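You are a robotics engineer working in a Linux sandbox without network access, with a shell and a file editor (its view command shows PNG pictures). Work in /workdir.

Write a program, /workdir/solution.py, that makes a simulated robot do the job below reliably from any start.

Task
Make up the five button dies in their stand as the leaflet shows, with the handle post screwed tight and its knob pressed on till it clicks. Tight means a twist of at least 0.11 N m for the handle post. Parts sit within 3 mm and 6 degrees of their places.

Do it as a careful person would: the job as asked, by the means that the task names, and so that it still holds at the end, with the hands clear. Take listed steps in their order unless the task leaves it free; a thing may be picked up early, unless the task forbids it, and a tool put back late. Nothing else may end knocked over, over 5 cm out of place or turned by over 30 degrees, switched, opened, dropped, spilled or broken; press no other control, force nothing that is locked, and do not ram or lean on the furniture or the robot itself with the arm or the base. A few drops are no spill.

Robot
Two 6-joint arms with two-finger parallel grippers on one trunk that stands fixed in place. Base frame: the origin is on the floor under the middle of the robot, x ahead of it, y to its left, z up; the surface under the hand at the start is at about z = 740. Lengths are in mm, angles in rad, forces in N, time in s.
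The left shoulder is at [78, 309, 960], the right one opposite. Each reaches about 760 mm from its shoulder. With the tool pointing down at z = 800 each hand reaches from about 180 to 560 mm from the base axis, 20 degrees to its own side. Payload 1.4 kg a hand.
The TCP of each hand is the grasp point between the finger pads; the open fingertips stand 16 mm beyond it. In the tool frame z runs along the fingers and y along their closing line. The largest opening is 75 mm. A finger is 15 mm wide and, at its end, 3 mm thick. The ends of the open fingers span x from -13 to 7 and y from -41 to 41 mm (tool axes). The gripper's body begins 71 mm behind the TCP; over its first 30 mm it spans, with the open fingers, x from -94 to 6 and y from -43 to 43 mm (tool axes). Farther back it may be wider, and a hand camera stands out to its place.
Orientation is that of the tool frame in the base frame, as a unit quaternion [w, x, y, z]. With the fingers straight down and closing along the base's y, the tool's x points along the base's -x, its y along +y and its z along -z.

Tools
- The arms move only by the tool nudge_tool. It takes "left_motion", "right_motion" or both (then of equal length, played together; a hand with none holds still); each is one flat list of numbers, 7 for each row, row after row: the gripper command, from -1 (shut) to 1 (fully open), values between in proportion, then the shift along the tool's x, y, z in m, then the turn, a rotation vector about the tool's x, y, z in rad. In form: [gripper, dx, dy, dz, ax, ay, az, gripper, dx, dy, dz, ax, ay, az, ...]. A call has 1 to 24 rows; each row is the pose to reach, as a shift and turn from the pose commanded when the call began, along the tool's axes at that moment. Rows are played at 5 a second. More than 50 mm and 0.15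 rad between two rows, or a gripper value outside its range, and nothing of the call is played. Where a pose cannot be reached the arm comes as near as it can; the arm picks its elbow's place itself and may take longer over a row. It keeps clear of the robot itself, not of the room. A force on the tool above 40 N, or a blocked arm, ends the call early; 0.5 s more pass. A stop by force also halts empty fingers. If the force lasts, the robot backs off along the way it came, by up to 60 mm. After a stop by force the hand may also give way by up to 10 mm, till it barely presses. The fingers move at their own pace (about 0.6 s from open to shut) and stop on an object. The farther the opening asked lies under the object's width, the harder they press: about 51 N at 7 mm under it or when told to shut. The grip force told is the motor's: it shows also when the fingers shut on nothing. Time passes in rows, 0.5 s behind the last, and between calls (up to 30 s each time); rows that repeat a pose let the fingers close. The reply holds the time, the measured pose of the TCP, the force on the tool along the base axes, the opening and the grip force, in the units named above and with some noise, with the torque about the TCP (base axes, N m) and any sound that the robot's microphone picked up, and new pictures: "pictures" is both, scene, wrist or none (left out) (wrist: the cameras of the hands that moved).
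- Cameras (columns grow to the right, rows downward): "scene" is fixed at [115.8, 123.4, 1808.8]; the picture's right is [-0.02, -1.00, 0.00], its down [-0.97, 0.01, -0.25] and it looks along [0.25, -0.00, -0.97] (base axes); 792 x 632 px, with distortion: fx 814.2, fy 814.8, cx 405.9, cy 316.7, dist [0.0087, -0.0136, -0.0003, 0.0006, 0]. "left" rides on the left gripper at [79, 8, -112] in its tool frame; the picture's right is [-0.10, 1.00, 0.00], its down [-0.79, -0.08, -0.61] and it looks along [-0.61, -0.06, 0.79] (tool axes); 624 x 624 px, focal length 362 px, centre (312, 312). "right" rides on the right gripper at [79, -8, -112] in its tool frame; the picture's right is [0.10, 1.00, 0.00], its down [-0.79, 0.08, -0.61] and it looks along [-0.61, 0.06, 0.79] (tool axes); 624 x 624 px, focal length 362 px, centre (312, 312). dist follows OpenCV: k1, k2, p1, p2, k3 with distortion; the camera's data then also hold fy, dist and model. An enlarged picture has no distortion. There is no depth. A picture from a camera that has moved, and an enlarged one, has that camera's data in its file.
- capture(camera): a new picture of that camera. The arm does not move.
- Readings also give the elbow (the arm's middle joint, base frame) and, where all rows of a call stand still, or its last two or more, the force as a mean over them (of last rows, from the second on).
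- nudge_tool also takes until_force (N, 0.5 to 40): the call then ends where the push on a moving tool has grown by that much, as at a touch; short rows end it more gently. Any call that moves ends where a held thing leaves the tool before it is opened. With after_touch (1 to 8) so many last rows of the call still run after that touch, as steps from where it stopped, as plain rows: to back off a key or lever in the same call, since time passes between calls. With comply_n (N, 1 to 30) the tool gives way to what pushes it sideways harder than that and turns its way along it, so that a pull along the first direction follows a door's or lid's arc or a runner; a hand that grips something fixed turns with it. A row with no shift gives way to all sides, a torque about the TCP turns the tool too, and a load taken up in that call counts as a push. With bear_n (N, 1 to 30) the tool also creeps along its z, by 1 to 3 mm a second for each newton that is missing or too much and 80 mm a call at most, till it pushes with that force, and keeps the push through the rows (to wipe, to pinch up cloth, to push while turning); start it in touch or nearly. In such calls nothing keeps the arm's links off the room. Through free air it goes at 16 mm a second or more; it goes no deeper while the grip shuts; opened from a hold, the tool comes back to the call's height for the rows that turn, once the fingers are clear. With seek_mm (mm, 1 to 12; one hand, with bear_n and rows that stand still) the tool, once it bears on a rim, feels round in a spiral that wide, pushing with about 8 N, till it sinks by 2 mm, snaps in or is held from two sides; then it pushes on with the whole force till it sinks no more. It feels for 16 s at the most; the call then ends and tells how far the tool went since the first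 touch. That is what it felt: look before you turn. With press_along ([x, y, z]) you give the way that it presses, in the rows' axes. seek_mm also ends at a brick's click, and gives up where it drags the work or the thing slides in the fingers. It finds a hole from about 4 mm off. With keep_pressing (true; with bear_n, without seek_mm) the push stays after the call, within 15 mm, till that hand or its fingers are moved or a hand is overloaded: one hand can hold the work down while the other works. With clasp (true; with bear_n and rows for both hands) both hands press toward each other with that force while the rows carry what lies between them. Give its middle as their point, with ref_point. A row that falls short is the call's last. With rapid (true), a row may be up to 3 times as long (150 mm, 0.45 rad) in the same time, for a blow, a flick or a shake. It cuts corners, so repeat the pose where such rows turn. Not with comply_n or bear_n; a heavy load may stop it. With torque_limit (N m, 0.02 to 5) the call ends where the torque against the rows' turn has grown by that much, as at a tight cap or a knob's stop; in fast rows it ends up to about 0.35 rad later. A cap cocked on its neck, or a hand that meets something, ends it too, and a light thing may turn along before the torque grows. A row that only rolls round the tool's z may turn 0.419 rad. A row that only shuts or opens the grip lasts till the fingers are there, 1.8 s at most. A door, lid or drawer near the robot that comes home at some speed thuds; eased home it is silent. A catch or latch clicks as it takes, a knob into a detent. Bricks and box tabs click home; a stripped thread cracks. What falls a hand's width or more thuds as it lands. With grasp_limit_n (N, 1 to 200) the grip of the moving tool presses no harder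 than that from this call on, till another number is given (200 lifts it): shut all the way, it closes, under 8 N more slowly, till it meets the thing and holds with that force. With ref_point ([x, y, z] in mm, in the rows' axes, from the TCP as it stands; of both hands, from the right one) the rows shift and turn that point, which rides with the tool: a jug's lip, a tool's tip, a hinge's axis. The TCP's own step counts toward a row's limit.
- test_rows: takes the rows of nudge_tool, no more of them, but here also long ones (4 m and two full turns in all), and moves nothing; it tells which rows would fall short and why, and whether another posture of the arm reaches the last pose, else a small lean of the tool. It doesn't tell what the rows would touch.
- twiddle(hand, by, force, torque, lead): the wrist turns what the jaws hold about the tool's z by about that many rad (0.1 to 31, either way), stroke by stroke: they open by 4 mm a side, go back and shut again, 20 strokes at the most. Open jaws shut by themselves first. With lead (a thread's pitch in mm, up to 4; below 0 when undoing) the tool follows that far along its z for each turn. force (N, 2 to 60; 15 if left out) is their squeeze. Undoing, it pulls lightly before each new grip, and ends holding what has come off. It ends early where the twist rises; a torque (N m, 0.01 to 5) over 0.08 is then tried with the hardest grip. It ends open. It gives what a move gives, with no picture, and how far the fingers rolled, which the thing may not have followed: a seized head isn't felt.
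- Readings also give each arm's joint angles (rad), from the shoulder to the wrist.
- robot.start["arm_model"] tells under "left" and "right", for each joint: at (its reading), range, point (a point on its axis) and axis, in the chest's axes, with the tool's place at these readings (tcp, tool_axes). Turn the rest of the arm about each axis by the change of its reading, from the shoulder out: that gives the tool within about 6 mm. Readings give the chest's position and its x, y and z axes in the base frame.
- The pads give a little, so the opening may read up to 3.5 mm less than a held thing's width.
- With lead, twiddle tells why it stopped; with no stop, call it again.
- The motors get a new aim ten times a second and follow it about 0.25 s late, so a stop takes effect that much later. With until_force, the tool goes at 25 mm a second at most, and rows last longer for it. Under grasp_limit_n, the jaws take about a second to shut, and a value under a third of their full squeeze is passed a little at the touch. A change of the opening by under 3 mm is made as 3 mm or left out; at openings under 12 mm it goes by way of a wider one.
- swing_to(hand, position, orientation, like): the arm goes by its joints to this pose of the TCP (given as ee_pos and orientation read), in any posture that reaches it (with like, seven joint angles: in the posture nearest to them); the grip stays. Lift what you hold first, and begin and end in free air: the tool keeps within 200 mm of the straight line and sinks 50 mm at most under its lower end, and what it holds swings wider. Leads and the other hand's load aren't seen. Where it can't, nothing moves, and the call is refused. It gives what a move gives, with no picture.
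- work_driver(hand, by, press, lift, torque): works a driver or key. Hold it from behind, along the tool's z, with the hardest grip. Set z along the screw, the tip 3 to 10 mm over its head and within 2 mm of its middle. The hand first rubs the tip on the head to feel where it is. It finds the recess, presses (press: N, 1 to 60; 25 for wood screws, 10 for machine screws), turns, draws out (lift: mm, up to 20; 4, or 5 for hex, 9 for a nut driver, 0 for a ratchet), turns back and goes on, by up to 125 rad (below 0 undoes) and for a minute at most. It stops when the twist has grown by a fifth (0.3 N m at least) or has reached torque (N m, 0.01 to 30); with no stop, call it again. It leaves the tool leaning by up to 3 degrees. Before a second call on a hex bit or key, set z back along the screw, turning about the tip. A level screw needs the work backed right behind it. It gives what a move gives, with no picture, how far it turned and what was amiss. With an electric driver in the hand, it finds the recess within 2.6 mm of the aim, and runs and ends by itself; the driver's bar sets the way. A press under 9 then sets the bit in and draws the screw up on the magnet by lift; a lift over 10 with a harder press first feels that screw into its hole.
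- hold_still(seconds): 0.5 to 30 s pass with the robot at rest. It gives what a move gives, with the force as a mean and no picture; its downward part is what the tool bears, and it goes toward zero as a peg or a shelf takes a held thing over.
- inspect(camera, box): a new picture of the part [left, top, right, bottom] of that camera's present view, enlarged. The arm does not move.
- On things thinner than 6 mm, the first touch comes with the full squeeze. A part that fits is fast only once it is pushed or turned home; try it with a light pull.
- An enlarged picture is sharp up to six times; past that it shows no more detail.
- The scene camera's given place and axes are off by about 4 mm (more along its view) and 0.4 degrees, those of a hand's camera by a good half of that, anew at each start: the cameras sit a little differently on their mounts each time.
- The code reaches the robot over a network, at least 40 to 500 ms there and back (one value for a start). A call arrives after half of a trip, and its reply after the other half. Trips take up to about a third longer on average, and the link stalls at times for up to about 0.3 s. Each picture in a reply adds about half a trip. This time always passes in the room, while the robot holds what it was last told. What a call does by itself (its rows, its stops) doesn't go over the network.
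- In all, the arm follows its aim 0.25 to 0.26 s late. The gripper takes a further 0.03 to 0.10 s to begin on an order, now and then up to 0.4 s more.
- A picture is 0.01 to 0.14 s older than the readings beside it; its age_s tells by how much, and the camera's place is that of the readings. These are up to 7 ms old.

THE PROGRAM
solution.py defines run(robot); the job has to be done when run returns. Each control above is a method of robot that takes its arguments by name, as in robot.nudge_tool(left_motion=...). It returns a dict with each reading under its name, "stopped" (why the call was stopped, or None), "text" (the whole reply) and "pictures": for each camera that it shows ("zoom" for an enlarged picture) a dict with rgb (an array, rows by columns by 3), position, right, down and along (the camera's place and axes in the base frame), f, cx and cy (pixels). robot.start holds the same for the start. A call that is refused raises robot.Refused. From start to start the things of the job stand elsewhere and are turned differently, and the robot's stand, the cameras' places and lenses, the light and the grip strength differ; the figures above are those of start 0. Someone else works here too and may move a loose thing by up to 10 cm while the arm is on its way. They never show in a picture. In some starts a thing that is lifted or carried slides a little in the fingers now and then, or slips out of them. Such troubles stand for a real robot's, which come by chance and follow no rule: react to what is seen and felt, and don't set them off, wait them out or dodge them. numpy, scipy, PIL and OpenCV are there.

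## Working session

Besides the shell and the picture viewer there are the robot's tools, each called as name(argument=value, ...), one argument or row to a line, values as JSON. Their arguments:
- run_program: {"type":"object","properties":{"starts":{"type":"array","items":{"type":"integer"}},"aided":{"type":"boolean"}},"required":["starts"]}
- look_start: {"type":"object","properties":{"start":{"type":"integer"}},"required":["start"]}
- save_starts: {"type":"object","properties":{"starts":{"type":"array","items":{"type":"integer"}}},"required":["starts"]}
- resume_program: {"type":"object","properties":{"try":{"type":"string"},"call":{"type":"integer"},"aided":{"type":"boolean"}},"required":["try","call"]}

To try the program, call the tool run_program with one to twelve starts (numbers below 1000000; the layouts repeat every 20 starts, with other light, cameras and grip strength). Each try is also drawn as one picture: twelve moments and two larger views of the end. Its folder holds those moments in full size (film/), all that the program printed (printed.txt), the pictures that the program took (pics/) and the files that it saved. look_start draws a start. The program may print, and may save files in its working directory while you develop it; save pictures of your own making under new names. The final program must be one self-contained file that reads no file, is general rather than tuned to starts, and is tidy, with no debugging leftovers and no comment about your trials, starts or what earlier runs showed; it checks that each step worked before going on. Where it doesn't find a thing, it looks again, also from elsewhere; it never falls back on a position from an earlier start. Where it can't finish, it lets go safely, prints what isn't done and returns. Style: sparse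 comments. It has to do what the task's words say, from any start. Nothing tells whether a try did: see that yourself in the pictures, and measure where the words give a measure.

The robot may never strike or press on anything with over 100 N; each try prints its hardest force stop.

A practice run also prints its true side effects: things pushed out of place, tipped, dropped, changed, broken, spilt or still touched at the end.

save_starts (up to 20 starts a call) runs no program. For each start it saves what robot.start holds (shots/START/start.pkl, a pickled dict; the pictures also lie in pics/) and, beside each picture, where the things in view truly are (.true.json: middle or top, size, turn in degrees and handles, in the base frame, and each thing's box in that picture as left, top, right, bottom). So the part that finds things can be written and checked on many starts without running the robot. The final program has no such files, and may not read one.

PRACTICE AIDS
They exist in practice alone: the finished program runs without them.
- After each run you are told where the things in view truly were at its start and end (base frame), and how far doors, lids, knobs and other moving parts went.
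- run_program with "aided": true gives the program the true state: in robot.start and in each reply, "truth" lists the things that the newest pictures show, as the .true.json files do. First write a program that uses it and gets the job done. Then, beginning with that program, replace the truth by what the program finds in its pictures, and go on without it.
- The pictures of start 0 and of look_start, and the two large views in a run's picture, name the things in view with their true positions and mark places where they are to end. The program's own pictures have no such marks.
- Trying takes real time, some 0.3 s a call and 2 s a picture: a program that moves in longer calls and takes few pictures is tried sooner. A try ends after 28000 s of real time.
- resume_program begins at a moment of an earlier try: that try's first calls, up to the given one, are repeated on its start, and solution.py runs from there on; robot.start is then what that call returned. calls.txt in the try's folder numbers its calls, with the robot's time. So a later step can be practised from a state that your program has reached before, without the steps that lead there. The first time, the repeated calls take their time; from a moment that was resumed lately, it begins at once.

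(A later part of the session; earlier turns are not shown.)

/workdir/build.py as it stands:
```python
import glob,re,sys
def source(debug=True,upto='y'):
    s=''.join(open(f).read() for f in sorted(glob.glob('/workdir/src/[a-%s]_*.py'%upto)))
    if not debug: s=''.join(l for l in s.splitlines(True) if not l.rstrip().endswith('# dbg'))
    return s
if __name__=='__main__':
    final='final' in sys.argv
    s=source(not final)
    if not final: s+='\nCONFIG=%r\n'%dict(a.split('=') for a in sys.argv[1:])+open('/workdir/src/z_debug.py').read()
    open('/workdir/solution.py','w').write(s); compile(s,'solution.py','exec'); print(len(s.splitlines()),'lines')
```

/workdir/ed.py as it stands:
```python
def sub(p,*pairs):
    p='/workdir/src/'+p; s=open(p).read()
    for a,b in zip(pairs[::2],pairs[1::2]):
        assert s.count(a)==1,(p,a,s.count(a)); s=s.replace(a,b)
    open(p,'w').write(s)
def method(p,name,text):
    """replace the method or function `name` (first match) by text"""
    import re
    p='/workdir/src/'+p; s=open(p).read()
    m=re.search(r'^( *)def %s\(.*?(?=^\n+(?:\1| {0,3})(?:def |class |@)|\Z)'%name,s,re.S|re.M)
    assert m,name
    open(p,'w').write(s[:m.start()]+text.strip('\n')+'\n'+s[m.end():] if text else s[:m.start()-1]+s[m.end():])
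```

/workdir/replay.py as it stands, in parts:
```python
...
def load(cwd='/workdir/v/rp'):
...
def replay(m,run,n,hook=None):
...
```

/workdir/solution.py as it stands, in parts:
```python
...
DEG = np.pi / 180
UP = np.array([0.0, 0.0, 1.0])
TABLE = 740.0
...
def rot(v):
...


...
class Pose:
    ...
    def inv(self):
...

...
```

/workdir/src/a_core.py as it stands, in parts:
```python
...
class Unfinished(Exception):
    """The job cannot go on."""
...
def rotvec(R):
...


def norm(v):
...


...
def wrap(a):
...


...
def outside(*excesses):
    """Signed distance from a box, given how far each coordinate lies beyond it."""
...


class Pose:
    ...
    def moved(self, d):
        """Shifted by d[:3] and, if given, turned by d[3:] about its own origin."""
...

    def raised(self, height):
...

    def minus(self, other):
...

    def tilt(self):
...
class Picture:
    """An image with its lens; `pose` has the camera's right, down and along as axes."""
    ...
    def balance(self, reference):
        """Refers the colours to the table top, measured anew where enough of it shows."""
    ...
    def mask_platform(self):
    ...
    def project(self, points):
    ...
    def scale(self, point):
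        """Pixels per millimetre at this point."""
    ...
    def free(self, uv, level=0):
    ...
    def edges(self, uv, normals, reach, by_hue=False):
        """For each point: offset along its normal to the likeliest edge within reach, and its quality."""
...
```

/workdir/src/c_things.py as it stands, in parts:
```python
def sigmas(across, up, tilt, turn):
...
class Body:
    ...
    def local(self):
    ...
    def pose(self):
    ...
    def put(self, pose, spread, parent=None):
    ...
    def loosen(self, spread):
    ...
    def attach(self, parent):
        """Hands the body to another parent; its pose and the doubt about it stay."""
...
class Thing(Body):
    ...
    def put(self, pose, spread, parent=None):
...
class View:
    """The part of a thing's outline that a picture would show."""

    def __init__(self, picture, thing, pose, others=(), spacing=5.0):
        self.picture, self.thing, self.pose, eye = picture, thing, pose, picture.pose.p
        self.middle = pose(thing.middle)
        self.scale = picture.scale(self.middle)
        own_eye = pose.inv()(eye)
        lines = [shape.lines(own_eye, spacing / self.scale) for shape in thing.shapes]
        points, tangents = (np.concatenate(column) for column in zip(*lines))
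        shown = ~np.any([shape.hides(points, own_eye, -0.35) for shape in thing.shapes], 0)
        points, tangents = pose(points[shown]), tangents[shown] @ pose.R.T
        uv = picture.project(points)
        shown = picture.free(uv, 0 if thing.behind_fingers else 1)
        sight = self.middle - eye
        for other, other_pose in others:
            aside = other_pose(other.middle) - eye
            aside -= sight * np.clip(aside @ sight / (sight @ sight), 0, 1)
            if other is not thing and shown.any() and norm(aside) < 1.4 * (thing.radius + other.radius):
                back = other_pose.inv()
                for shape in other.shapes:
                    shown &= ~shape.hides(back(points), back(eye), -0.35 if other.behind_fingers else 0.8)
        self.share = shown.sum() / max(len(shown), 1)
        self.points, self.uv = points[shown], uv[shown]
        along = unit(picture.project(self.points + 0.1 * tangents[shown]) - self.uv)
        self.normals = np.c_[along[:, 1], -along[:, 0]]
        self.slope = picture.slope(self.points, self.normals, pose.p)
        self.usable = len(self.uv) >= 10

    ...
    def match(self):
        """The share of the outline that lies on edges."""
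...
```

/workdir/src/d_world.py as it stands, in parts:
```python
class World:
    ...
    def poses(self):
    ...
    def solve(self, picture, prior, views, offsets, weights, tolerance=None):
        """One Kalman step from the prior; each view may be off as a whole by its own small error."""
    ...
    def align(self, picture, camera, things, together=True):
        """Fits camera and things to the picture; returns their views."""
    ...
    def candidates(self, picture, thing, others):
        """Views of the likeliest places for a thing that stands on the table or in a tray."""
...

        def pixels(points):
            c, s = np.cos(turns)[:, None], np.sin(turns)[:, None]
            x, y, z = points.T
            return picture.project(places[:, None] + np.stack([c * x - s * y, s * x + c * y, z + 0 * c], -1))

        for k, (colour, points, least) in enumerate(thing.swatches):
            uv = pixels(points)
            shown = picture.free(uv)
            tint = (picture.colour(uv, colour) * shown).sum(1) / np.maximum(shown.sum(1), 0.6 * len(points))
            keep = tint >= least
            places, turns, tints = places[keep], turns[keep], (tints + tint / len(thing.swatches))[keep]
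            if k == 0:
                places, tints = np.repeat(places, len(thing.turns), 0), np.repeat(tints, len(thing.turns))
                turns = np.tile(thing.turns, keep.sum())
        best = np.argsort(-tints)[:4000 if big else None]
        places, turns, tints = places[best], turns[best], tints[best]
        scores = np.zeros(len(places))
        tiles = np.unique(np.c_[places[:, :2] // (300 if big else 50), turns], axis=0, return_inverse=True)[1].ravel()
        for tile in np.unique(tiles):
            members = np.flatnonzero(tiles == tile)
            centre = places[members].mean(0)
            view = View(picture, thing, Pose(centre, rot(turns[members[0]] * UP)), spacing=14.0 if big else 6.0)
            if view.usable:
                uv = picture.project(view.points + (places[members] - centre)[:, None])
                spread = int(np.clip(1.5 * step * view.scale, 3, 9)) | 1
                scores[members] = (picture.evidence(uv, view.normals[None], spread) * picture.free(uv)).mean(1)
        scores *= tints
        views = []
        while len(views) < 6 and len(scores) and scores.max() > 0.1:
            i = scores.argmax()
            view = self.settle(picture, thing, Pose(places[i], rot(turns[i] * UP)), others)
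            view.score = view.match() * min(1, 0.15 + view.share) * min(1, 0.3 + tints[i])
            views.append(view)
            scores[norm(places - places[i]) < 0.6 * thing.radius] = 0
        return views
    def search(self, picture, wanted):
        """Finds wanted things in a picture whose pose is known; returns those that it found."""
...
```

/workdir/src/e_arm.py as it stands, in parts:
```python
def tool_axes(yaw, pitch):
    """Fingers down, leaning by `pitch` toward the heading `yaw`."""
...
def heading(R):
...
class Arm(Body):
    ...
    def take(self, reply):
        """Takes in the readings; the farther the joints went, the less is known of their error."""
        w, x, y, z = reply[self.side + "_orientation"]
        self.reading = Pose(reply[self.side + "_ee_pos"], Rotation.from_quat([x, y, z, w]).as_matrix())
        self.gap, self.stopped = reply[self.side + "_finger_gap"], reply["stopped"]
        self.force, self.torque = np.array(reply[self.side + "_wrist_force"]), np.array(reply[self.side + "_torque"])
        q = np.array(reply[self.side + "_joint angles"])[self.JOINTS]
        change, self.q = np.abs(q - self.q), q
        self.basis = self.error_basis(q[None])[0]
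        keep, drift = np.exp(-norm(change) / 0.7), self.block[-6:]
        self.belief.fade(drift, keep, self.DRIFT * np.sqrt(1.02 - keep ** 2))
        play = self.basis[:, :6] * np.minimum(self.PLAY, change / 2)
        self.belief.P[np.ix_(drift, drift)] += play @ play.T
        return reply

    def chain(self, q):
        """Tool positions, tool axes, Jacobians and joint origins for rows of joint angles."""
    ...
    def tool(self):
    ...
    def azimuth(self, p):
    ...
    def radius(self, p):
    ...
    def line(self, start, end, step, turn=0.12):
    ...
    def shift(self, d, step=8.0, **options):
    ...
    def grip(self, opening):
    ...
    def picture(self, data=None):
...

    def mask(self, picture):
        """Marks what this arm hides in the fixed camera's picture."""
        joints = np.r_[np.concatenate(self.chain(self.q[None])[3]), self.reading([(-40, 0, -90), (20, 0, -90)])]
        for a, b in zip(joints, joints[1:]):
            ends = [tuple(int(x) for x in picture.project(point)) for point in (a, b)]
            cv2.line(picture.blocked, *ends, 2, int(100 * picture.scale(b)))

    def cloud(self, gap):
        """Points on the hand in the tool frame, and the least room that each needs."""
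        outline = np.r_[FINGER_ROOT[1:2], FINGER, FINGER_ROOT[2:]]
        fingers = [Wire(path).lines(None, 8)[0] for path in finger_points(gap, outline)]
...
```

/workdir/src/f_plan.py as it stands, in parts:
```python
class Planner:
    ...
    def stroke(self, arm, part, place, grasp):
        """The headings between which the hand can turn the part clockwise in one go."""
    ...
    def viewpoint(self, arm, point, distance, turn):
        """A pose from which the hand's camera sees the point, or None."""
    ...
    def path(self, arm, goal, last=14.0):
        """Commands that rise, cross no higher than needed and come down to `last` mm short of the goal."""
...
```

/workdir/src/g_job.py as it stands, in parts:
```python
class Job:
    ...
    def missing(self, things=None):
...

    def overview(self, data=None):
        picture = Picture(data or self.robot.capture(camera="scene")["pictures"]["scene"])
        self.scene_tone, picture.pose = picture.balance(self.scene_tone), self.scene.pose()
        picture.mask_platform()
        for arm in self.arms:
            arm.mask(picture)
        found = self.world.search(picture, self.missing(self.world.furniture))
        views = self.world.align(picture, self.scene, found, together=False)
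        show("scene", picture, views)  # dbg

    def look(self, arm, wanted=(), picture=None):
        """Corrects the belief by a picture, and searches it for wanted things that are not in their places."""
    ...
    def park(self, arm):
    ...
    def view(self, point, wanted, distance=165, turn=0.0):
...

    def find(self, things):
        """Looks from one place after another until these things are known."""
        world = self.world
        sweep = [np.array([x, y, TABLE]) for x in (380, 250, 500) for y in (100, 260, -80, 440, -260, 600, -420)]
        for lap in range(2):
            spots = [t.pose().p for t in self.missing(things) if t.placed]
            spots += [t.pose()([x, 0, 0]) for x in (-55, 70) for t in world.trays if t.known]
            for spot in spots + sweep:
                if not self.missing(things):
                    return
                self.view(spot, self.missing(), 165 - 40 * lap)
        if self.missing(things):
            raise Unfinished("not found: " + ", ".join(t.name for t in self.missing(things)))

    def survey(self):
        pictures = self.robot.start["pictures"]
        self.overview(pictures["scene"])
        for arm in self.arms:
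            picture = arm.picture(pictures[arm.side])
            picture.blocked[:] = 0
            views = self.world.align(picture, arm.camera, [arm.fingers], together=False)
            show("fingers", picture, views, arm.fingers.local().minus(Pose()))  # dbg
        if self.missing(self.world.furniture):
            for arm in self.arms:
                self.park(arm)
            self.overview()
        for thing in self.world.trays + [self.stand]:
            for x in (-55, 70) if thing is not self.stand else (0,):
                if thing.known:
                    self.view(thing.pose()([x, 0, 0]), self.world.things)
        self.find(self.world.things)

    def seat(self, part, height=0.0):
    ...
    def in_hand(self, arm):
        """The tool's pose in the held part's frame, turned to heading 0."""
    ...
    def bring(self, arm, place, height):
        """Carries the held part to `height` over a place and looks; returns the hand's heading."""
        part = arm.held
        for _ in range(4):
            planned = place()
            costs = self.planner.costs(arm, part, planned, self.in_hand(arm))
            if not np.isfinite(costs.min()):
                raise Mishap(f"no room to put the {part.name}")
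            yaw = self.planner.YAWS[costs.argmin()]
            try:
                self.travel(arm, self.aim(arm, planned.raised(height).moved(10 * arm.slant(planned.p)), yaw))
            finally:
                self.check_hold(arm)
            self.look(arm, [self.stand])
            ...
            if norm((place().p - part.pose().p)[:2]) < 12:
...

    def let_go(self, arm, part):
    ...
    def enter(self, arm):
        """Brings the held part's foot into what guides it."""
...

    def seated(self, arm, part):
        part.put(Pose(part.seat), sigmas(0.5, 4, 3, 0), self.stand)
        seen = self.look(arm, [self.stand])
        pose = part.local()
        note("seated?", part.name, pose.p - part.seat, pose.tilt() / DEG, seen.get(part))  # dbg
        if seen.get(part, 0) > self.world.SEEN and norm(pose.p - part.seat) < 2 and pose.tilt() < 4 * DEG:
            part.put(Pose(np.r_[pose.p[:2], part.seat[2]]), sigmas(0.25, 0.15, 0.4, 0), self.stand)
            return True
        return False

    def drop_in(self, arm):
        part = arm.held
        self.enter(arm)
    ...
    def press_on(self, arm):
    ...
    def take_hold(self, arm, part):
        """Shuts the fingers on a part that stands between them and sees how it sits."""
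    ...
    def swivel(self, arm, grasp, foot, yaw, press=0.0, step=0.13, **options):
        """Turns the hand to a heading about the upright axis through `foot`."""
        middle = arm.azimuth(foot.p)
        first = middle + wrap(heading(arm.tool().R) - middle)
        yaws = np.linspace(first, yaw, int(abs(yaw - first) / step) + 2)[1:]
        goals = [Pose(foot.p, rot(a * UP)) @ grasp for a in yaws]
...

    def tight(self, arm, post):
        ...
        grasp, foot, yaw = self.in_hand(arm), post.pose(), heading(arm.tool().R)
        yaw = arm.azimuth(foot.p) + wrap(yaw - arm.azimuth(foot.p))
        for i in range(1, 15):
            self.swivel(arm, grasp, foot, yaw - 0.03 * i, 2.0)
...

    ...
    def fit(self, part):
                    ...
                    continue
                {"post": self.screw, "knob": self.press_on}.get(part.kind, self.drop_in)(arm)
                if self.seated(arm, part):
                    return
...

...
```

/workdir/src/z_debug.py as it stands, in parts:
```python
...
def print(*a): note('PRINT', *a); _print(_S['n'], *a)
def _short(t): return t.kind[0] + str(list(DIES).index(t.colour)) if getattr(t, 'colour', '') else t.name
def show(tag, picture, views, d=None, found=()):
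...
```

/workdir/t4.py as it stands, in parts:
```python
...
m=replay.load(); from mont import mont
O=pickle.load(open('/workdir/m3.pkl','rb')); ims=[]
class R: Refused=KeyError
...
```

View /workdir/v/m.jpg

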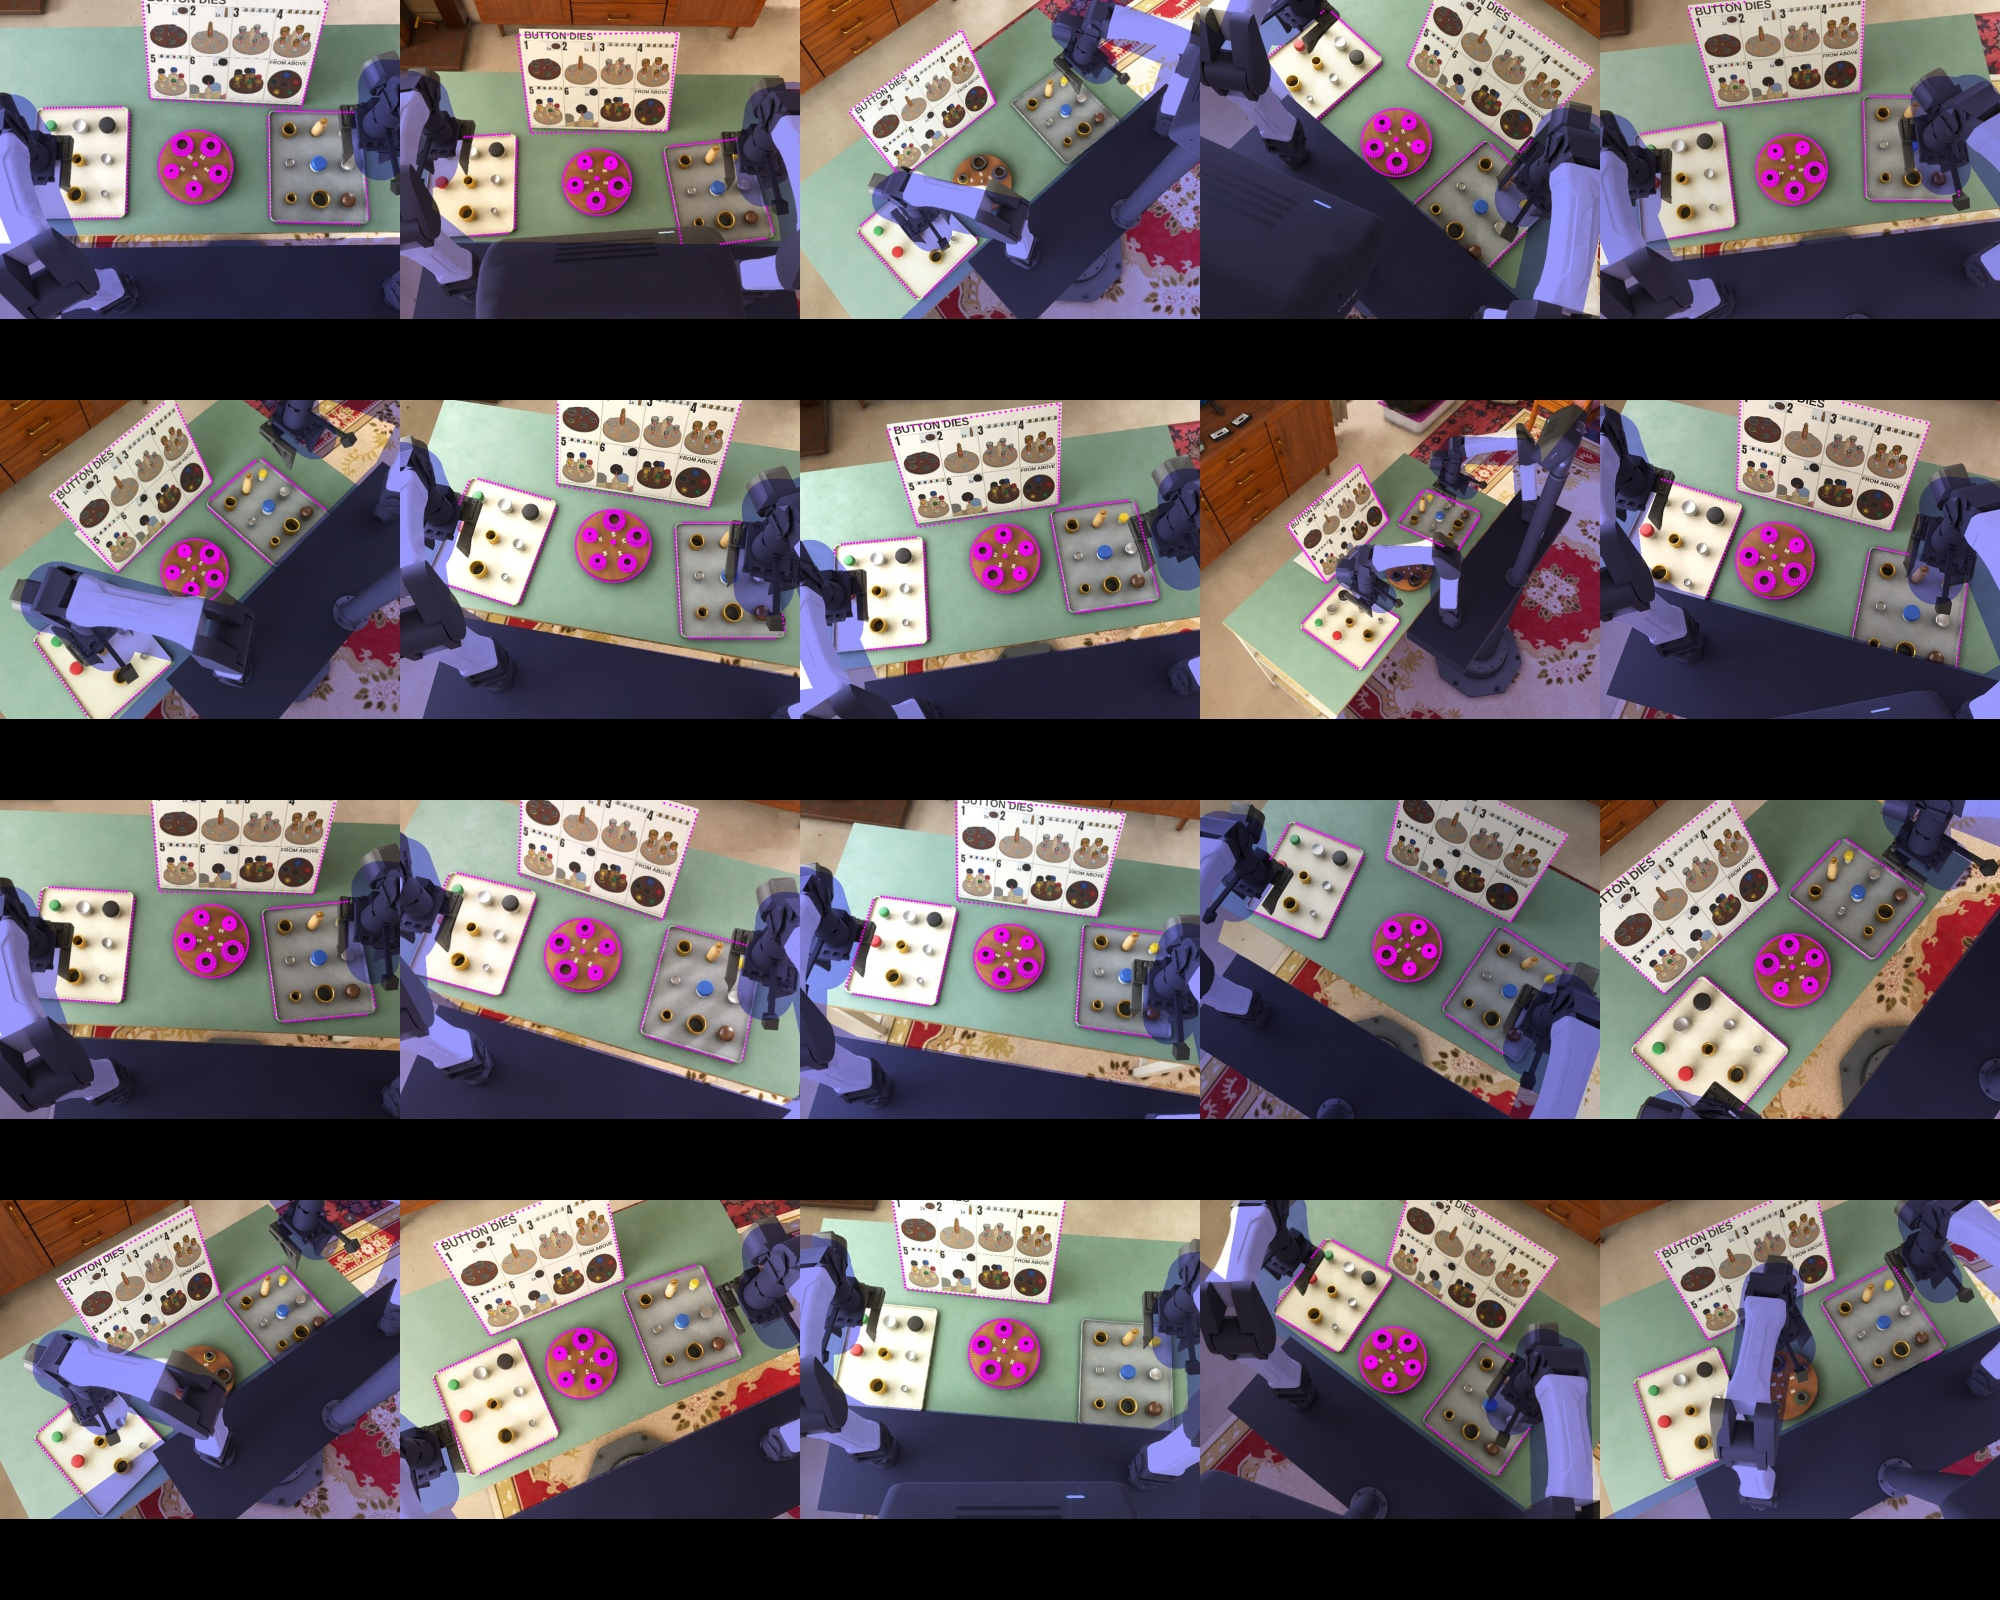

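```bash
cd /workdir && cat > /tmp/q.py <<'E'
import sys; sys.path.insert(0,'/workdir')
import replay,pickle,numpy as np
m=replay.load()
class R: Refused=KeyError
for i in (17,2):
    r=R(); r.start=pickle.load(open(f'/workdir/shots/{i}/start.pkl','rb')); job=m.Job(r); w=job.world
    P=[]; m.show=lambda t,p,*a: P.append(p); job.overview(r.start['pictures']['scene']); p=P[0]
    print(job.scene_tone)
    for v in w.candidates(p,w.trays[1],[(t,q) for t,q in w.poses()]): print(v.pose.p,round(v.score,2),round(v.match(),2),v.share)
    for uv in [(150,330),(200,380),(640,300),(600,380),(330,420),(500,400),(130,270)] if i==17 else [(200,480),(250,540)]: print(uv,p.tones[uv[1],uv[0]],p.rgb[uv[1],uv[0]])
E
python3 /tmp/q.py
```

```text
[-0.18 -0.17  5.07]
[ 322.03 -301.61  740.  ] 0.54 0.74 0.5740740740740741
[320.38 363.76 740.  ] 0.38 0.53 0.5648148148148148
[ 196.67 -301.38  740.  ] 0.25 0.4 0.49074074074074076
(150, 330) [0.18 0.17 0.51] [254. 254. 253.]
(200, 380) [0.18 0.07 0.45] [246. 247. 223.]
(640, 300) [0.16 0.13 0.15] [174. 178. 171.]
(600, 380) [0.16 0.13 0.13] [168. 172. 166.]
(330, 420) [-0.01  0.01 -0.  ] [136. 167. 140.]
(500, 400) [-0.02  0.   -0.07] [127. 158. 131.]
(130, 270) [0.18 0.17 0.51] [253. 255. 254.]
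[-0.16 -0.13  5.07]
[351.73 496.1  740.  ] 0.66 0.9 0.5833333333333334
[ 268.4  -150.44  740.  ] 0.32 0.41 0.6388888888888888
[ 386.12 -161.42  740.  ] 0.29 0.29 1.0
(200, 480) [0.17 0.04 0.41] [239. 236. 215.]
(250, 540) [0.16 0.08 0.46] [245. 246. 234.]
```

```bash
cd /workdir && cat > /tmp/q.py <<'E'
import sys; sys.path.insert(0,'/workdir')
import replay,pickle,numpy as np,cv2
m=replay.load()
class R: Refused=KeyError
for i in (17,):
    r=R(); r.start=pickle.load(open(f'/workdir/shots/{i}/start.pkl','rb')); job=m.Job(r); w=job.world
    P=[]; m.show=lambda t,p,*a: P.append(p); c=w.candidates
    def cand(p,t,o):
        V=c(p,t,o); print(t.name,[(v.pose.p.round(),round(v.score,2),round(v.match(),2)) for v in V]); P.append(V); return V
    w.candidates=cand
    job.overview(r.start['pictures']['scene']); p=P[-1]
    im=cv2.resize(p.rgb[:,:,::-1].astype(np.uint8),None,fx=2,fy=2,interpolation=cv2.INTER_CUBIC)
    for v in P[2][:2]:
        o,q=v.edges(1.5)
        for u,a,b in zip(v.uv,o,q): cv2.circle(im,tuple(np.rint((u*2+.5)*16).astype(int)),30,(255,0,255) if b>.5 else (0,0,255),-1,cv2.LINE_AA,4)
    cv2.imwrite('/workdir/v/m.jpg',im[350:950])
E
python3 /tmp/q.py
```

```text
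stand [(array([358.,  34., 740.]), np.float64(0.7), 0.82)]
leaflet [(array([528., 129., 740.]), np.float64(0.77), 0.89), (array([630., 256., 740.]), np.float64(0.09), 0.12), (array([523., -80., 740.]), np.float64(0.29), 0.32), (array([351., 170., 740.]), np.float64(0.1), 0.11), (array([ 225., -216.,  740.]), np.float64(0.12), 0.14), (array([699., -86., 740.]), np.float64(0.08), 0.13)]
tray [(array([ 257., -305.,  740.]), np.float64(0.34), 0.5), (array([327., 357., 740.]), np.float64(0.33), 0.46), (array([ 374., -306.,  740.]), np.float64(0.36), 0.38)]
tray [(array([ 257., -305.,  740.]), np.float64(0.34), 0.5), (array([327., 357., 740.]), np.float64(0.33), 0.46), (array([ 374., -306.,  740.]), np.float64(0.36), 0.38)]
```

View /workdir/v/m.jpg

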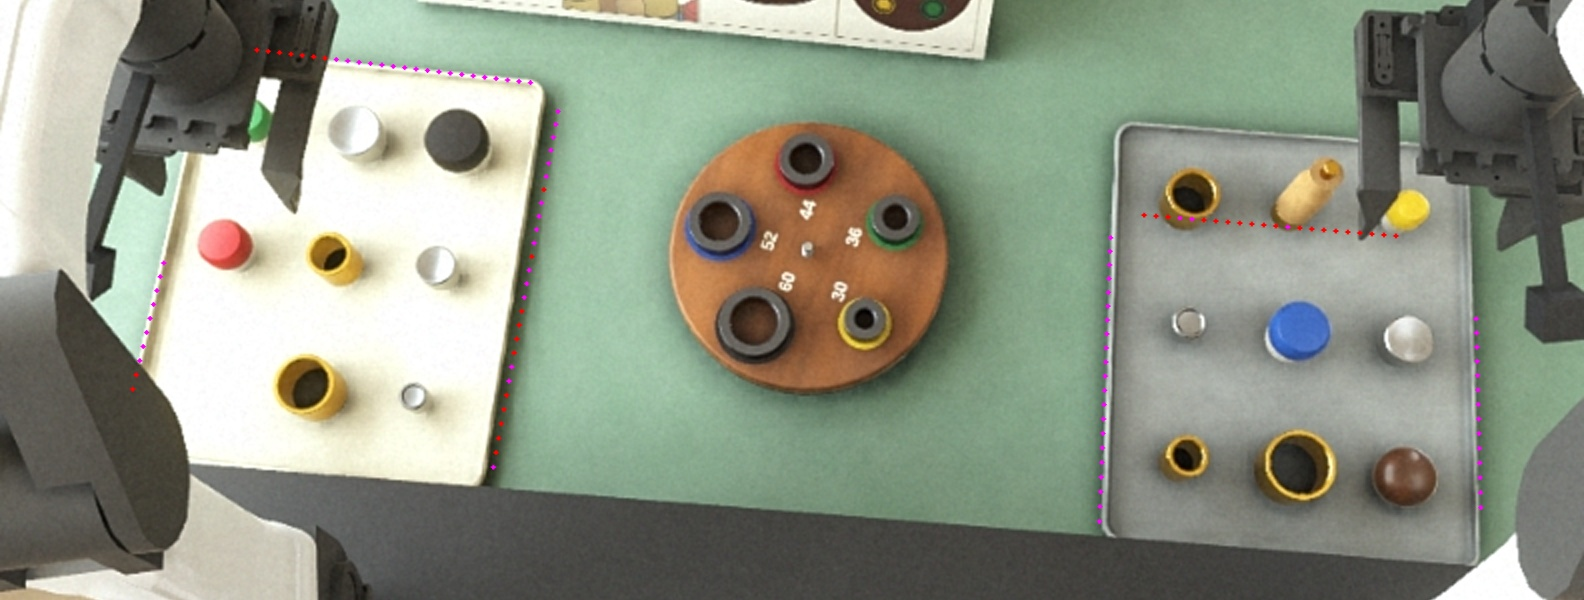

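```bash
cd /workdir && python3 - <<'E'
from ed import *
sub('c_things.py','others=(), spacing=5.0):','others=(), spacing=5.0, whole=False):','shown = picture.free(uv, 0 if thing.behind_fingers else 1)','shown = picture.free(uv, 0 if thing.behind_fingers else 1) | whole')
sub('d_world.py','''            view = View(picture, thing, Pose(centre, rot(turns[members[0]] * UP)), spacing=14.0 if big else 6.0)
''','''            view = View(picture, thing, Pose(centre, rot(turns[members[0]] * UP)), (), 14.0 if big else 6.0, True)
''','''                scores[members] = (picture.evidence(uv, view.normals[None], spread) * picture.free(uv)).mean(1)
''','''                shown = picture.free(uv)
                evidence = picture.evidence(uv, view.normals[None], spread) * shown
                scores[members] = evidence.sum(1) / np.maximum(shown.sum(1), 0.75 * len(view.uv))
''')
method('e_arm.py','mask','''
    def mask(self, picture):
        """Marks what this arm hides in the fixed camera's picture."""
        joints = np.concatenate(self.chain(self.q[None])[3])
        for a, b in zip(joints, joints[1:]):
            ends = [tuple(int(x) for x in picture.project(point)) for point in (a, b)]
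            cv2.line(picture.blocked, *ends, 2, int(100 * picture.scale(b)))
        hand = np.r_[self.tool()(self.cloud(self.gap)[0]), joints[-1:]]
        cv2.fillConvexPoly(picture.blocked, cv2.convexHull(np.int32(picture.project(hand))), 2)
''')
E
python3 t4.py | cut -c1-130; python3 - <<'E'
import json,glob
for k in (0,17,14):
  for f in glob.glob(f'/workdir/shots/{k}/**/*scene*.true.json',recursive=True):
    d=json.load(open(f)); d=d if isinstance(d,list) else list(d.values())[0]
    print(k,[x for x in d if 'tray' in str(x) or 'stand' in str(x)])
E
```

```text
0 [('stand', 0.81, 1.0), ('leaflet', 0.57, 0.7), ('tray', 0.85, 0.8), ('tray', 0.91, 0.6)] [369. 144. 740.] [-6.  2.  0.]
1 [('stand', 0.79, 1.0), ('leaflet', 0.32, 1.0), ('tray', 0.93, 0.5), ('tray', 0.77, 0.6)] [372.  32. 740.] [7. 2. 0.]
2 [('leaflet', 0.37, 0.9), ('tray', 0.9, 0.6), ('tray', 0.82, 0.7)] [0. 0. 0.] [-341. -228. -740.]
3 [('stand', 0.82, 1.0), ('leaflet', 0.5, 0.7), ('tray', 0.85, 0.5)] [280. 156. 740.] [ 2. -3. -0.]
4 [('stand', 0.82, 1.0), ('leaflet', 0.56, 0.8), ('tray', 0.92, 0.6), ('tray', 0.87, 0.6)] [370. 109. 740.] [-3.  5.  0.]
5 [('stand', 0.78, 0.9), ('leaflet', 0.39, 1.0), ('tray', 0.85, 0.7)] [335. 166. 740.] [-4. -5.  0.]
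6 [('stand', 0.85, 1.0), ('leaflet', 0.58, 0.7), ('tray', 0.89, 0.7), ('tray', 0.89, 0.6)] [432. 114. 740.] [ 7. -2.  0.]
7 [('stand', 0.84, 1.0), ('leaflet', 0.36, 1.0), ('tray', 0.86, 0.8), ('tray', 0.89, 0.7)] [443.  65. 740.] [4. 4. 0.]
8 [('leaflet', 0.5, 0.9), ('tray', 0.9, 0.7), ('tray', 0.75, 0.8)] [0. 0. 0.] [-348. -165. -740.]
9 [('stand', 0.83, 1.0), ('leaflet', 0.8, 0.8), ('tray', 0.94, 0.4)] [320. 192. 740.] [-1. -2. -0.]
10 [('stand', 0.81, 1.0), ('leaflet', 0.72, 0.7), ('tray', 0.88, 0.7), ('tray', 0.91, 0.7)] [439. 111. 740.] [10. -1.  0.]
11 [('stand', 0.8, 1.0), ('leaflet', 0.6, 0.7), ('tray', 0.92, 0.7), ('tray', 0.83, 0.8)] [402. 185. 740.] [2. 7. 0.]
12 [('stand', 0.8, 1.0), ('leaflet', 0.39, 0.9), ('tray', 0.9, 0.8), ('tray', 0.84, 0.7)] [466.  70. 740.] [4. 3. 0.]
13 [('stand', 0.83, 1.0), ('leaflet', 0.46, 0.8), ('tray', 0.91, 0.7), ('tray', 0.84, 0.7)] [422.  76. 740.] [3. 4. 0.]
14 [('stand', 0.83, 1.0), ('leaflet', 0.35, 0.9), ('tray', 0.91, 0.8), ('tray', 0.86, 0.8)] [473.  70. 740.] [-1. -9.  0.]
15 [('leaflet', 0.36, 0.9), ('tray', 0.86, 0.7)] [0. 0. 0.] [-283. -197. -740.]
16 [('stand', 0.82, 1.0), ('leaflet', 0.47, 0.9), ('tray', 0.83, 0.9), ('tray', 0.77, 1.0)] [453.  44. 740.] [0. 8. 0.]
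17 [('stand', 0.83, 1.0), ('leaflet', 0.63, 0.7), ('tray', 0.85, 0.5)] [355.  34. 740.] [ 1. -9. -0.]
18 [('stand', 0.81, 1.0), ('leaflet', 0.49, 0.8), ('tray', 0.91, 0.8), ('tray', 0.86, 0.6)] [291. 195. 740.] [-5.  2. -0.]
19 [('leaflet', 0.51, 0.7), ('tray', 0.92, 0.7), ('tray', 0.86, 0.7)] [0. 0. 0.] [-293. -144. -740.]Traceback (most recent call last):
  File "<stdin>", line 5, in <module>
TypeError: 'float' object is not iterable
```

```bash
cd /workdir && python3 - <<'E'
import json,glob
for k in (0,17,14):
  for f in glob.glob(f'/workdir/shots/{k}/**/*scene*.true.json',recursive=True):
    d=json.load(open(f)); print(k,list(d.keys()))
    for key,v in d.items():
        if isinstance(v,list): print([x for x in v if 'tray' in str(x) or 'stand' in str(x)])
        elif not isinstance(v,dict): print(key,v)
E
grep -n "whole" src/*.py
```

```text
0 ['time_s', 'things']
time_s 0.0
[{'name': 'die stand', 'centre': [375.0, 142.0, 759.0], 'size': [194.0, 194.0, 38.0], 'yaw': -130.0, 'tilt': 0, 'foot_top_z': [740.0, 778.0], 'box': [314, 258, 460, 403]}]
17 ['time_s', 'things']
time_s 0.0
[{'name': 'die stand', 'centre': [354.0, 43.0, 759.0], 'size': [194.0, 194.0, 38.0], 'yaw': -12.0, 'tilt': 0, 'foot_top_z': [740.0, 778.0], 'box': [335, 236, 473, 373]}]
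14 ['time_s', 'things']
time_s 0.0
[{'name': 'die stand', 'centre': [474.0, 79.0, 759.0], 'size': [194.0, 194.0, 38.0], 'yaw': -131.0, 'tilt': 0, 'foot_top_z': [740.0, 778.0], 'box': [307, 266, 455, 410]}]
src/c_things.py:140:    def __init__(self, picture, thing, pose, others=(), spacing=5.0, whole=False):
src/c_things.py:150:        shown = picture.free(uv, 0 if thing.behind_fingers else 1) | whole
src/d_world.py:41:        """One Kalman step from the prior; each view may be off as a whole by its own small error."""
```

```bash
cd /workdir && python3 - <<'E'
from ed import *
method('g_job.py','overview','''
    def overview(self, data=None):
        picture = Picture(data or self.robot.capture(camera="scene")["pictures"]["scene"])
        self.scene_tone, picture.pose = picture.balance(self.scene_tone), self.scene.pose()
        picture.mask_platform()
        for arm in self.arms:
            arm.mask(picture)
        while found := self.world.search(picture, self.missing(self.world.furniture)):
            views = self.world.align(picture, self.scene, found, together=False)
            show("scene", picture, views)  # dbg
''')
method('g_job.py','survey','''
    def survey(self):
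        world, pictures = self.world, self.robot.start["pictures"]
        self.overview(pictures["scene"])
        for arm in self.arms:
            picture = arm.picture(pictures[arm.side])
            picture.blocked[:] = 0
            views = world.align(picture, arm.camera, [arm.fingers], together=False)
            show("fingers", picture, views, arm.fingers.local().minus(Pose()))  # dbg
        if self.missing(world.furniture):
            for arm in self.arms:
                self.park(arm)
            self.overview()
        spots = [t.pose()([x, 0, 0]) for t in world.trays if t.known for x in (-55, 70)]
        for spot in sorted(spots + [self.stand.pose().p] * self.stand.known, key=lambda p: p[1]):
            self.view(spot, world.things)
        self.find([t for t in world.things if t is not world.leaflet])
''')
method('g_job.py','find','''
    def find(self, things):
        """Looks from one place after another until these things are known."""
        world = self.world
        sweep = [np.array([x, y, TABLE]) for y in (100, 260, 420, 580, -60, -220, -380) for x in (220, 380, 520)]
        for distance, turn in ((165, 0.0), (125, 0.8), (125, -0.8)):
            spots = [t.pose().p for t in self.missing(things) if t.placed]
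            spots += [t.pose()([x, y, 0]) for t in world.trays if t.known for x in (-80, 80) for y in (-50, 50)]
            for spot in spots + sweep:
                if not self.missing(things):
                    return
                self.view(spot, self.missing(), distance, turn)
        if self.missing(things):
            raise Unfinished("not found: " + ", ".join(t.name for t in self.missing(things)))
''')
sub('g_job.py','''            costs = self.planner.costs(arm, part, planned, self.in_hand(arm))
''','''            grasp = Pose(part.hold * UP, self.in_hand(arm).R) @ Pose(-self.planner.FINGERTIP)
            costs = self.planner.costs(arm, part, planned, grasp)
''')
method('g_job.py','seated','''
    def seated(self, arm, part):
        part.put(Pose(part.seat), sigmas(0.5, 4, 2, 0), self.stand)
        seen = self.look(arm, [self.stand])
        pose = part.local()
        off = pose.p - part.seat
        note("seated?", part.name, off, pose.tilt() / DEG, seen.get(part))  # dbg
        if seen.get(part, 0) > 0.5 and norm(off[:2]) < 2 and -4 < off[2] < 3 and pose.tilt() < 5 * DEG:
            part.put(Pose(np.r_[pose.p[:2], part.seat[2]]), sigmas(0.25, 0.15, 0.4, 0), self.stand)
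            return True
        return False
''')
sub('g_job.py','''        first = middle + wrap(heading(arm.tool().R) - middle)
''','''        first, yaw = middle + wrap(np.array([heading(arm.tool().R), yaw]) - middle)
''','''        yaw = arm.azimuth(foot.p) + wrap(yaw - arm.azimuth(foot.p))
''','')
method('g_job.py','screw','''
    def screw(self, arm, pitch):
        post, stand = arm.held, self.stand
        self.enter(arm)
        arm.shift(-5 * UP, 1.5)
        grasp, turned = self.planner.grasp(post, pitch), 0.0

        def foot():
            return self.seat(post, stand.pose().inv()(post.pose().p)[2] - post.seat[2])

        while turned < 60:
            first, last = self.planner.stroke(arm, post, foot(), grasp)
            if not arm.held:
                for _ in range(2):
                    self.swivel(arm, grasp, foot(), first)
                    self.look(arm)
                    if norm((arm.tool() @ grasp.inv()).p - foot().p) < 4:
                        break
                self.take_hold(arm, post)
            stopped = not self.swivel(arm, self.in_hand(arm), foot(), last, 3.0, torque_limit=0.22)
            turned += max(first - last, 0.7)
            post.attach(stand)
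            post.loosen(sigmas(0.5, 1.5, 1, 0))
            stand.loosen(sigmas(1.5, 0, 0, 2))
            self.look(arm)
            note("stroke", turned, first, last, stopped, post.local().p - post.seat, post.local().tilt() / DEG, arm.torque)  # dbg
            tight = stopped and post.local().p[2] - post.seat[2] < 1.5 and self.tight(arm, post)
            arm.grip(post.width + 20)
            arm.held, post.behind_fingers = None, True
            if tight:
                costs = self.planner.costs(arm, post, foot(), grasp)
                self.swivel(arm, grasp, foot(), self.planner.YAWS[costs.argmin()])
                return self.let_go(arm, post)
        raise Unfinished("the post does not come tight")
''')
sub('g_job.py','''                {"post": self.screw, "knob": self.press_on}.get(part.kind, self.drop_in)(arm)
''','''                if part.kind == "post":
                    self.screw(arm, pitch)
                elif part.kind == "knob":
                    self.press_on(arm)
                else:
                    self.drop_in(arm)
''')
E
cat > t5.py <<'E'
"""dry run of routes and paths with a perfect fake robot"""
import replay,pickle,sys,numpy as np,time
from scipy.spatial.transform import Rotation
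m=replay.load('/tmp/t5'); Pose,rot,UP=m.Pose,m.rot,m.UP
O=pickle.load(open('/workdir/m3.pkl','rb'))
class R:
    Refused=KeyError; t=0
    def nudge_tool(s,**a):
        arm=[x for x in job.arms if x.side+'_motion' in a][0]; rows=np.reshape(a[arm.side+'_motion'],(-1,7)); s.t+=.2*len(rows)+.9
        P=[arm.command@Pose(r[1:4]*1000,rot(r[4:])) for r in rows]; q,room=arm.solve(P)
        d=[b.minus(a) for a,b in zip([arm.command]+P,P)]
        if max(np.linalg.norm(x[:3]) for x in d)>50 or max(np.linalg.norm(x[3:]) for x in d)>.15: print('   ROW TOO LONG',cur)
        if room.min()<0.0: print('   REACH',cur,arm.side,room.min().round(2),P[room.argmin()].p.round(),q[room.argmin()].round(2))
        e=P[-1].moved(-arm.LAG); x,y,z,w=Rotation.from_matrix(e.R).as_quat(); Q=np.zeros(7); Q[arm.JOINTS]=q[-1]
        gap=max(arm.opening,cur_part.width-1 if cur_part else 0); k=arm.side
        return {k+'_orientation':[w,x,y,z],k+'_ee_pos':e.p,k+'_finger_gap':gap,'stopped':None,k+'_wrist_force':[0,0,0],k+'_torque':[0,0,0],k+'_joint angles':Q,'text':''}
def layout(i):
    global job,r
    r=R(); r.start=pickle.load(open(f'/workdir/shots/{i}/start.pkl','rb')); job=m.Job(r); w=job.world; m.show=lambda *a:0; job.overview(r.start['pictures']['scene'])
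    T={k:Pose(*v) for k,v in O[i].items()}; d=T['p1'].p-T['s0'].p; F=Pose(T['p1'].p,rot([0,0,np.arctan2(d[1],d[0])])); T['post']=Pose(F([92,0,0])); T['knob']=Pose(F([-92,-74,0])); T.setdefault('p4',Pose(F([92,-74,0])))
    d=T['a0'].p-T['s1'].p
    w.trays[0].put(Pose(F.p-4*UP,F.R),np.zeros(6)); w.trays[1].put(Pose(T['s3'].p-4*UP,rot([0,0,np.arctan2(d[1],d[0])])),np.zeros(6)); w.stand.put(T['stand'],np.zeros(6))
    for p in w.parts: p.put(T[m._short(p)],np.zeros(6))
    job.look=lambda arm,wanted=(),picture=None:{t:1 for t in w.things}
    return job
if __name__=='__main__':
  for i in eval(sys.argv[1]):
    cur,cur_part='',None; job=layout(i); w=job.world; out=[]; t0=time.time()
    def note(*a):
        if a[0]=='route': out.append('%s:%s%d%s(%.0f)'%(m._short(cur_part),a[2][0],a[4],'*' if a[5] is not None else '',a[3]))
    m.note=note; m.print=lambda *a:print('   ',cur,*a)
    def screw(arm,pitch):
        job.enter(arm); f,l=job.planner.stroke(arm,arm.held,job.seat(arm.held),job.planner.grasp(arm.held,pitch)); out.append('stroke %.1f'%(f-l)); arm.shift(-7*UP); job.let_go(arm,arm.held)
    job.screw=screw; job.press_on=job.drop_in
    job.lower=lambda arm,depth:arm.shift(-depth*UP)
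    for t in w.trays:
        for x in (-55,70):
            if not job.planner.viewpoint(min(job.arms,key=lambda a:a.radius(t.pose()([x,0,0]))),t.pose()([x,0,0]),165,0): print('no view',t.pose()([x,0,0]))
    for p in w.parts:
        cur,cur_part=p.name,p
        try: job.fit(p)
        except m.Unfinished as e: print('   XXXX',cur,e); [setattr(a,'held',None) for a in job.arms]; p.put(Pose(p.seat),np.zeros(6),w.stand)
    print(i,w.stand.pose().p[:2].round(),'sim %.0f cpu %.0f'%(r.t,time.time()-t0),' '.join(o for o in out if not o.endswith(('(1)','(2)','(3)'))),flush=True)
E
(python3 t5.py "range(0,10)" > /tmp/a.txt 2>&1 & python3 t5.py "range(10,20)" > /tmp/b.txt 2>&1; wait); cat /tmp/a.txt /tmp/b.txt | cut -c1-260
```

```text
0 [375. 142.] sim 894 cpu 26 post:r10*(4) stroke 3.6 a1:r10*(4) a3:l20(4) p1:r10*(4) p4:r10*(4) knob:r10*(4)
1 [365.  30.] sim 769 cpu 13 stroke 3.6
2 [341. 228.] sim 783 cpu 23 post:r10*(4) stroke 3.6 a1:r20(4) s2:l20(4) p4:r10*(4) knob:r10*(4)
   XXXX knob no hand can bring the knob to its place
3 [278. 159.] sim 856 cpu 36 post:r10*(4) stroke 3.6 a1:r10*(8) a1:l10(5) a4:l-20*(6) s0:r-20*(9) s1:l-20*(10) s1:l0(5) s4:r-20*(6) knob:l-20(inf)
4 [373. 104.] sim 842 cpu 22 post:r10*(4) stroke 3.6 a3:r10*(4) s2:r10*(5) knob:r20(4)
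5 [339. 171.] sim 762 cpu 21 post:r10*(4) stroke 3.6 a1:r20(4) p4:r10*(4) knob:l20(4)
6 [425. 116.] sim 887 cpu 26 post:r10*(4) stroke 3.6 a1:r20(5) s0:r10*(4) p1:r20(4) p4:r10*(4) knob:r10*(4)
7 [439.  61.] sim 961 cpu 32 post:r10*(5) stroke 3.6 a1:r10*(5) s0:r20(5) s2:r10*(6) p1:r10*(4) knob:r10*(5)
8 [348. 165.] sim 877 cpu 32 post:r10*(4) stroke 3.6 a1:r10*(4) s0:l20(4) s2:r10*(4) p1:r10*(4) knob:r10*(4)
   XXXX knob no hand can bring the knob to its place
9 [321. 194.] sim 865 cpu 40 post:r10*(4) stroke 3.6 a1:r20(6) a4:l-20*(6) s0:r-20*(10) s1:l-20*(8) s4:r-20*(10) p4:r10*(4) knob:l-20(inf)
10 [429. 112.] sim 894 cpu 24 post:r10*(4) stroke 3.6 a1:r20(4) s2:r10*(5) p1:r20(4) p4:r10*(5) knob:r10*(4)
11 [400. 178.] sim 820 cpu 23 post:r10*(4) stroke 3.6 a1:r10*(4) s2:r10*(4) p1:l29(5) knob:r10*(4)
12 [462.  67.] sim 923 cpu 29 post:r10*(6) stroke 3.6 a3:r10*(6) a4:l20(4) s2:r20*(6) s4:r29(5) p4:r29(5) knob:r10*(6)
13 [419.  72.] sim 963 cpu 27 post:r10*(6) stroke 3.6 a1:r10*(5) s0:r20(4) s2:r20*(6) p1:r10*(4) knob:r10*(5)
14 [474.  79.] sim 920 cpu 26 post:r29*(7) stroke 3.6 a0:l20(4) a1:r29(7) a3:r20(4) s0:r10*(6) s0:l20(4) s1:l20(5) s2:r20(4) s4:l20(4) p0:l20(4) p1:r29(6) p4:r20*(5) knob:r10*(6)
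   REACH post right -0.0 [ 300. -147. 1030.] [0.49 0.21 1.39 1.54 1.56 0.49]
15 [283. 197.] sim 890 cpu 35 post:r10*(4) stroke 3.6 a1:r10*(8) a1:l10(5) a4:l-20*(6) s0:r-20*(8) s1:l-20*(13) s1:l0(5) s4:l10(5) p1:l10(4) knob:r-20*(6)
16 [453.  36.] sim 858 cpu 30 post:r20*(7) stroke 3.6 a0:l20(4) a3:r10*(5) s0:r29(6) s1:l20(4) s4:l29(6) p0:l29(5) p4:r10*(6) knob:r20(5)
17 [354.  43.] sim 773 cpu 17 stroke 3.6 s0:r10(5)
18 [296. 193.] sim 787 cpu 26 post:r10*(4) stroke 3.6 a1:r10*(4) p4:r10*(4)
19 [293. 144.] sim 786 cpu 24 post:r10*(4) stroke 3.6 a1:r10*(4) a3:r20(4) a4:l0(4) s0:l20(4) s4:l20(4) p1:r20(4) p4:r20(4) knob:r20(4)
```

```bash
cd /workdir && cat > e2.py <<'E'
def experiment(job):
    arm=job.arms[1]; R=job.robot; knob=job.world.parts[-1]
    job.park(arm)
    def test(poses,gap=52):
        back=arm.command.inv(); rows=[[gap/37.5-1,*s.p/1000,*rotvec(s.R)] for s in (back@p for p in poses)]
        try: t=R.r.test_rows(right_motion=np.ravel(rows).tolist())['text']
        except R.Refused as e: t='REF '+str(e)
        return ' | '.join(l for l in t.splitlines() if not l.startswith(('left_', 'right_', 'time_s', 'chest', 'left joints', 'right joints')))[:230]
    for z in (760,780,800,830,860,890):
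        for yaw in (0,90):
            A=tool_axes(yaw*DEG,0); note('wall',z,yaw,test([Pose([330,-60,z],A)]+[Pose([x,-60,z],A) for x in range(300,80,-10)]))
    place=Pose([187,-238,744])
    for pitch in (-40,-30,-20,-10,0,10,20,30):
        g=job.planner.grasp(knob,pitch*DEG)
        for yaw in range(-75,150,15):
            T=place@Pose(R=rot(yaw*DEG*UP))@g
            q,room=arm.solve([T,T.raised(60)])
            if room.min()>0:
                pts=T(arm.cloud(52)[0]); d=outside(pts[:,0]-166,pts[:,2]-862).min()
                note('knob',pitch,yaw,room.round(2),'d %.0f'%d,test([T.moved(np.array([70,0,80.])),T.moved(np.array([30,0,50.])),T.raised(30),T]))
E
python3 build.py exp=e2.py
```

```text
1539 lines
```

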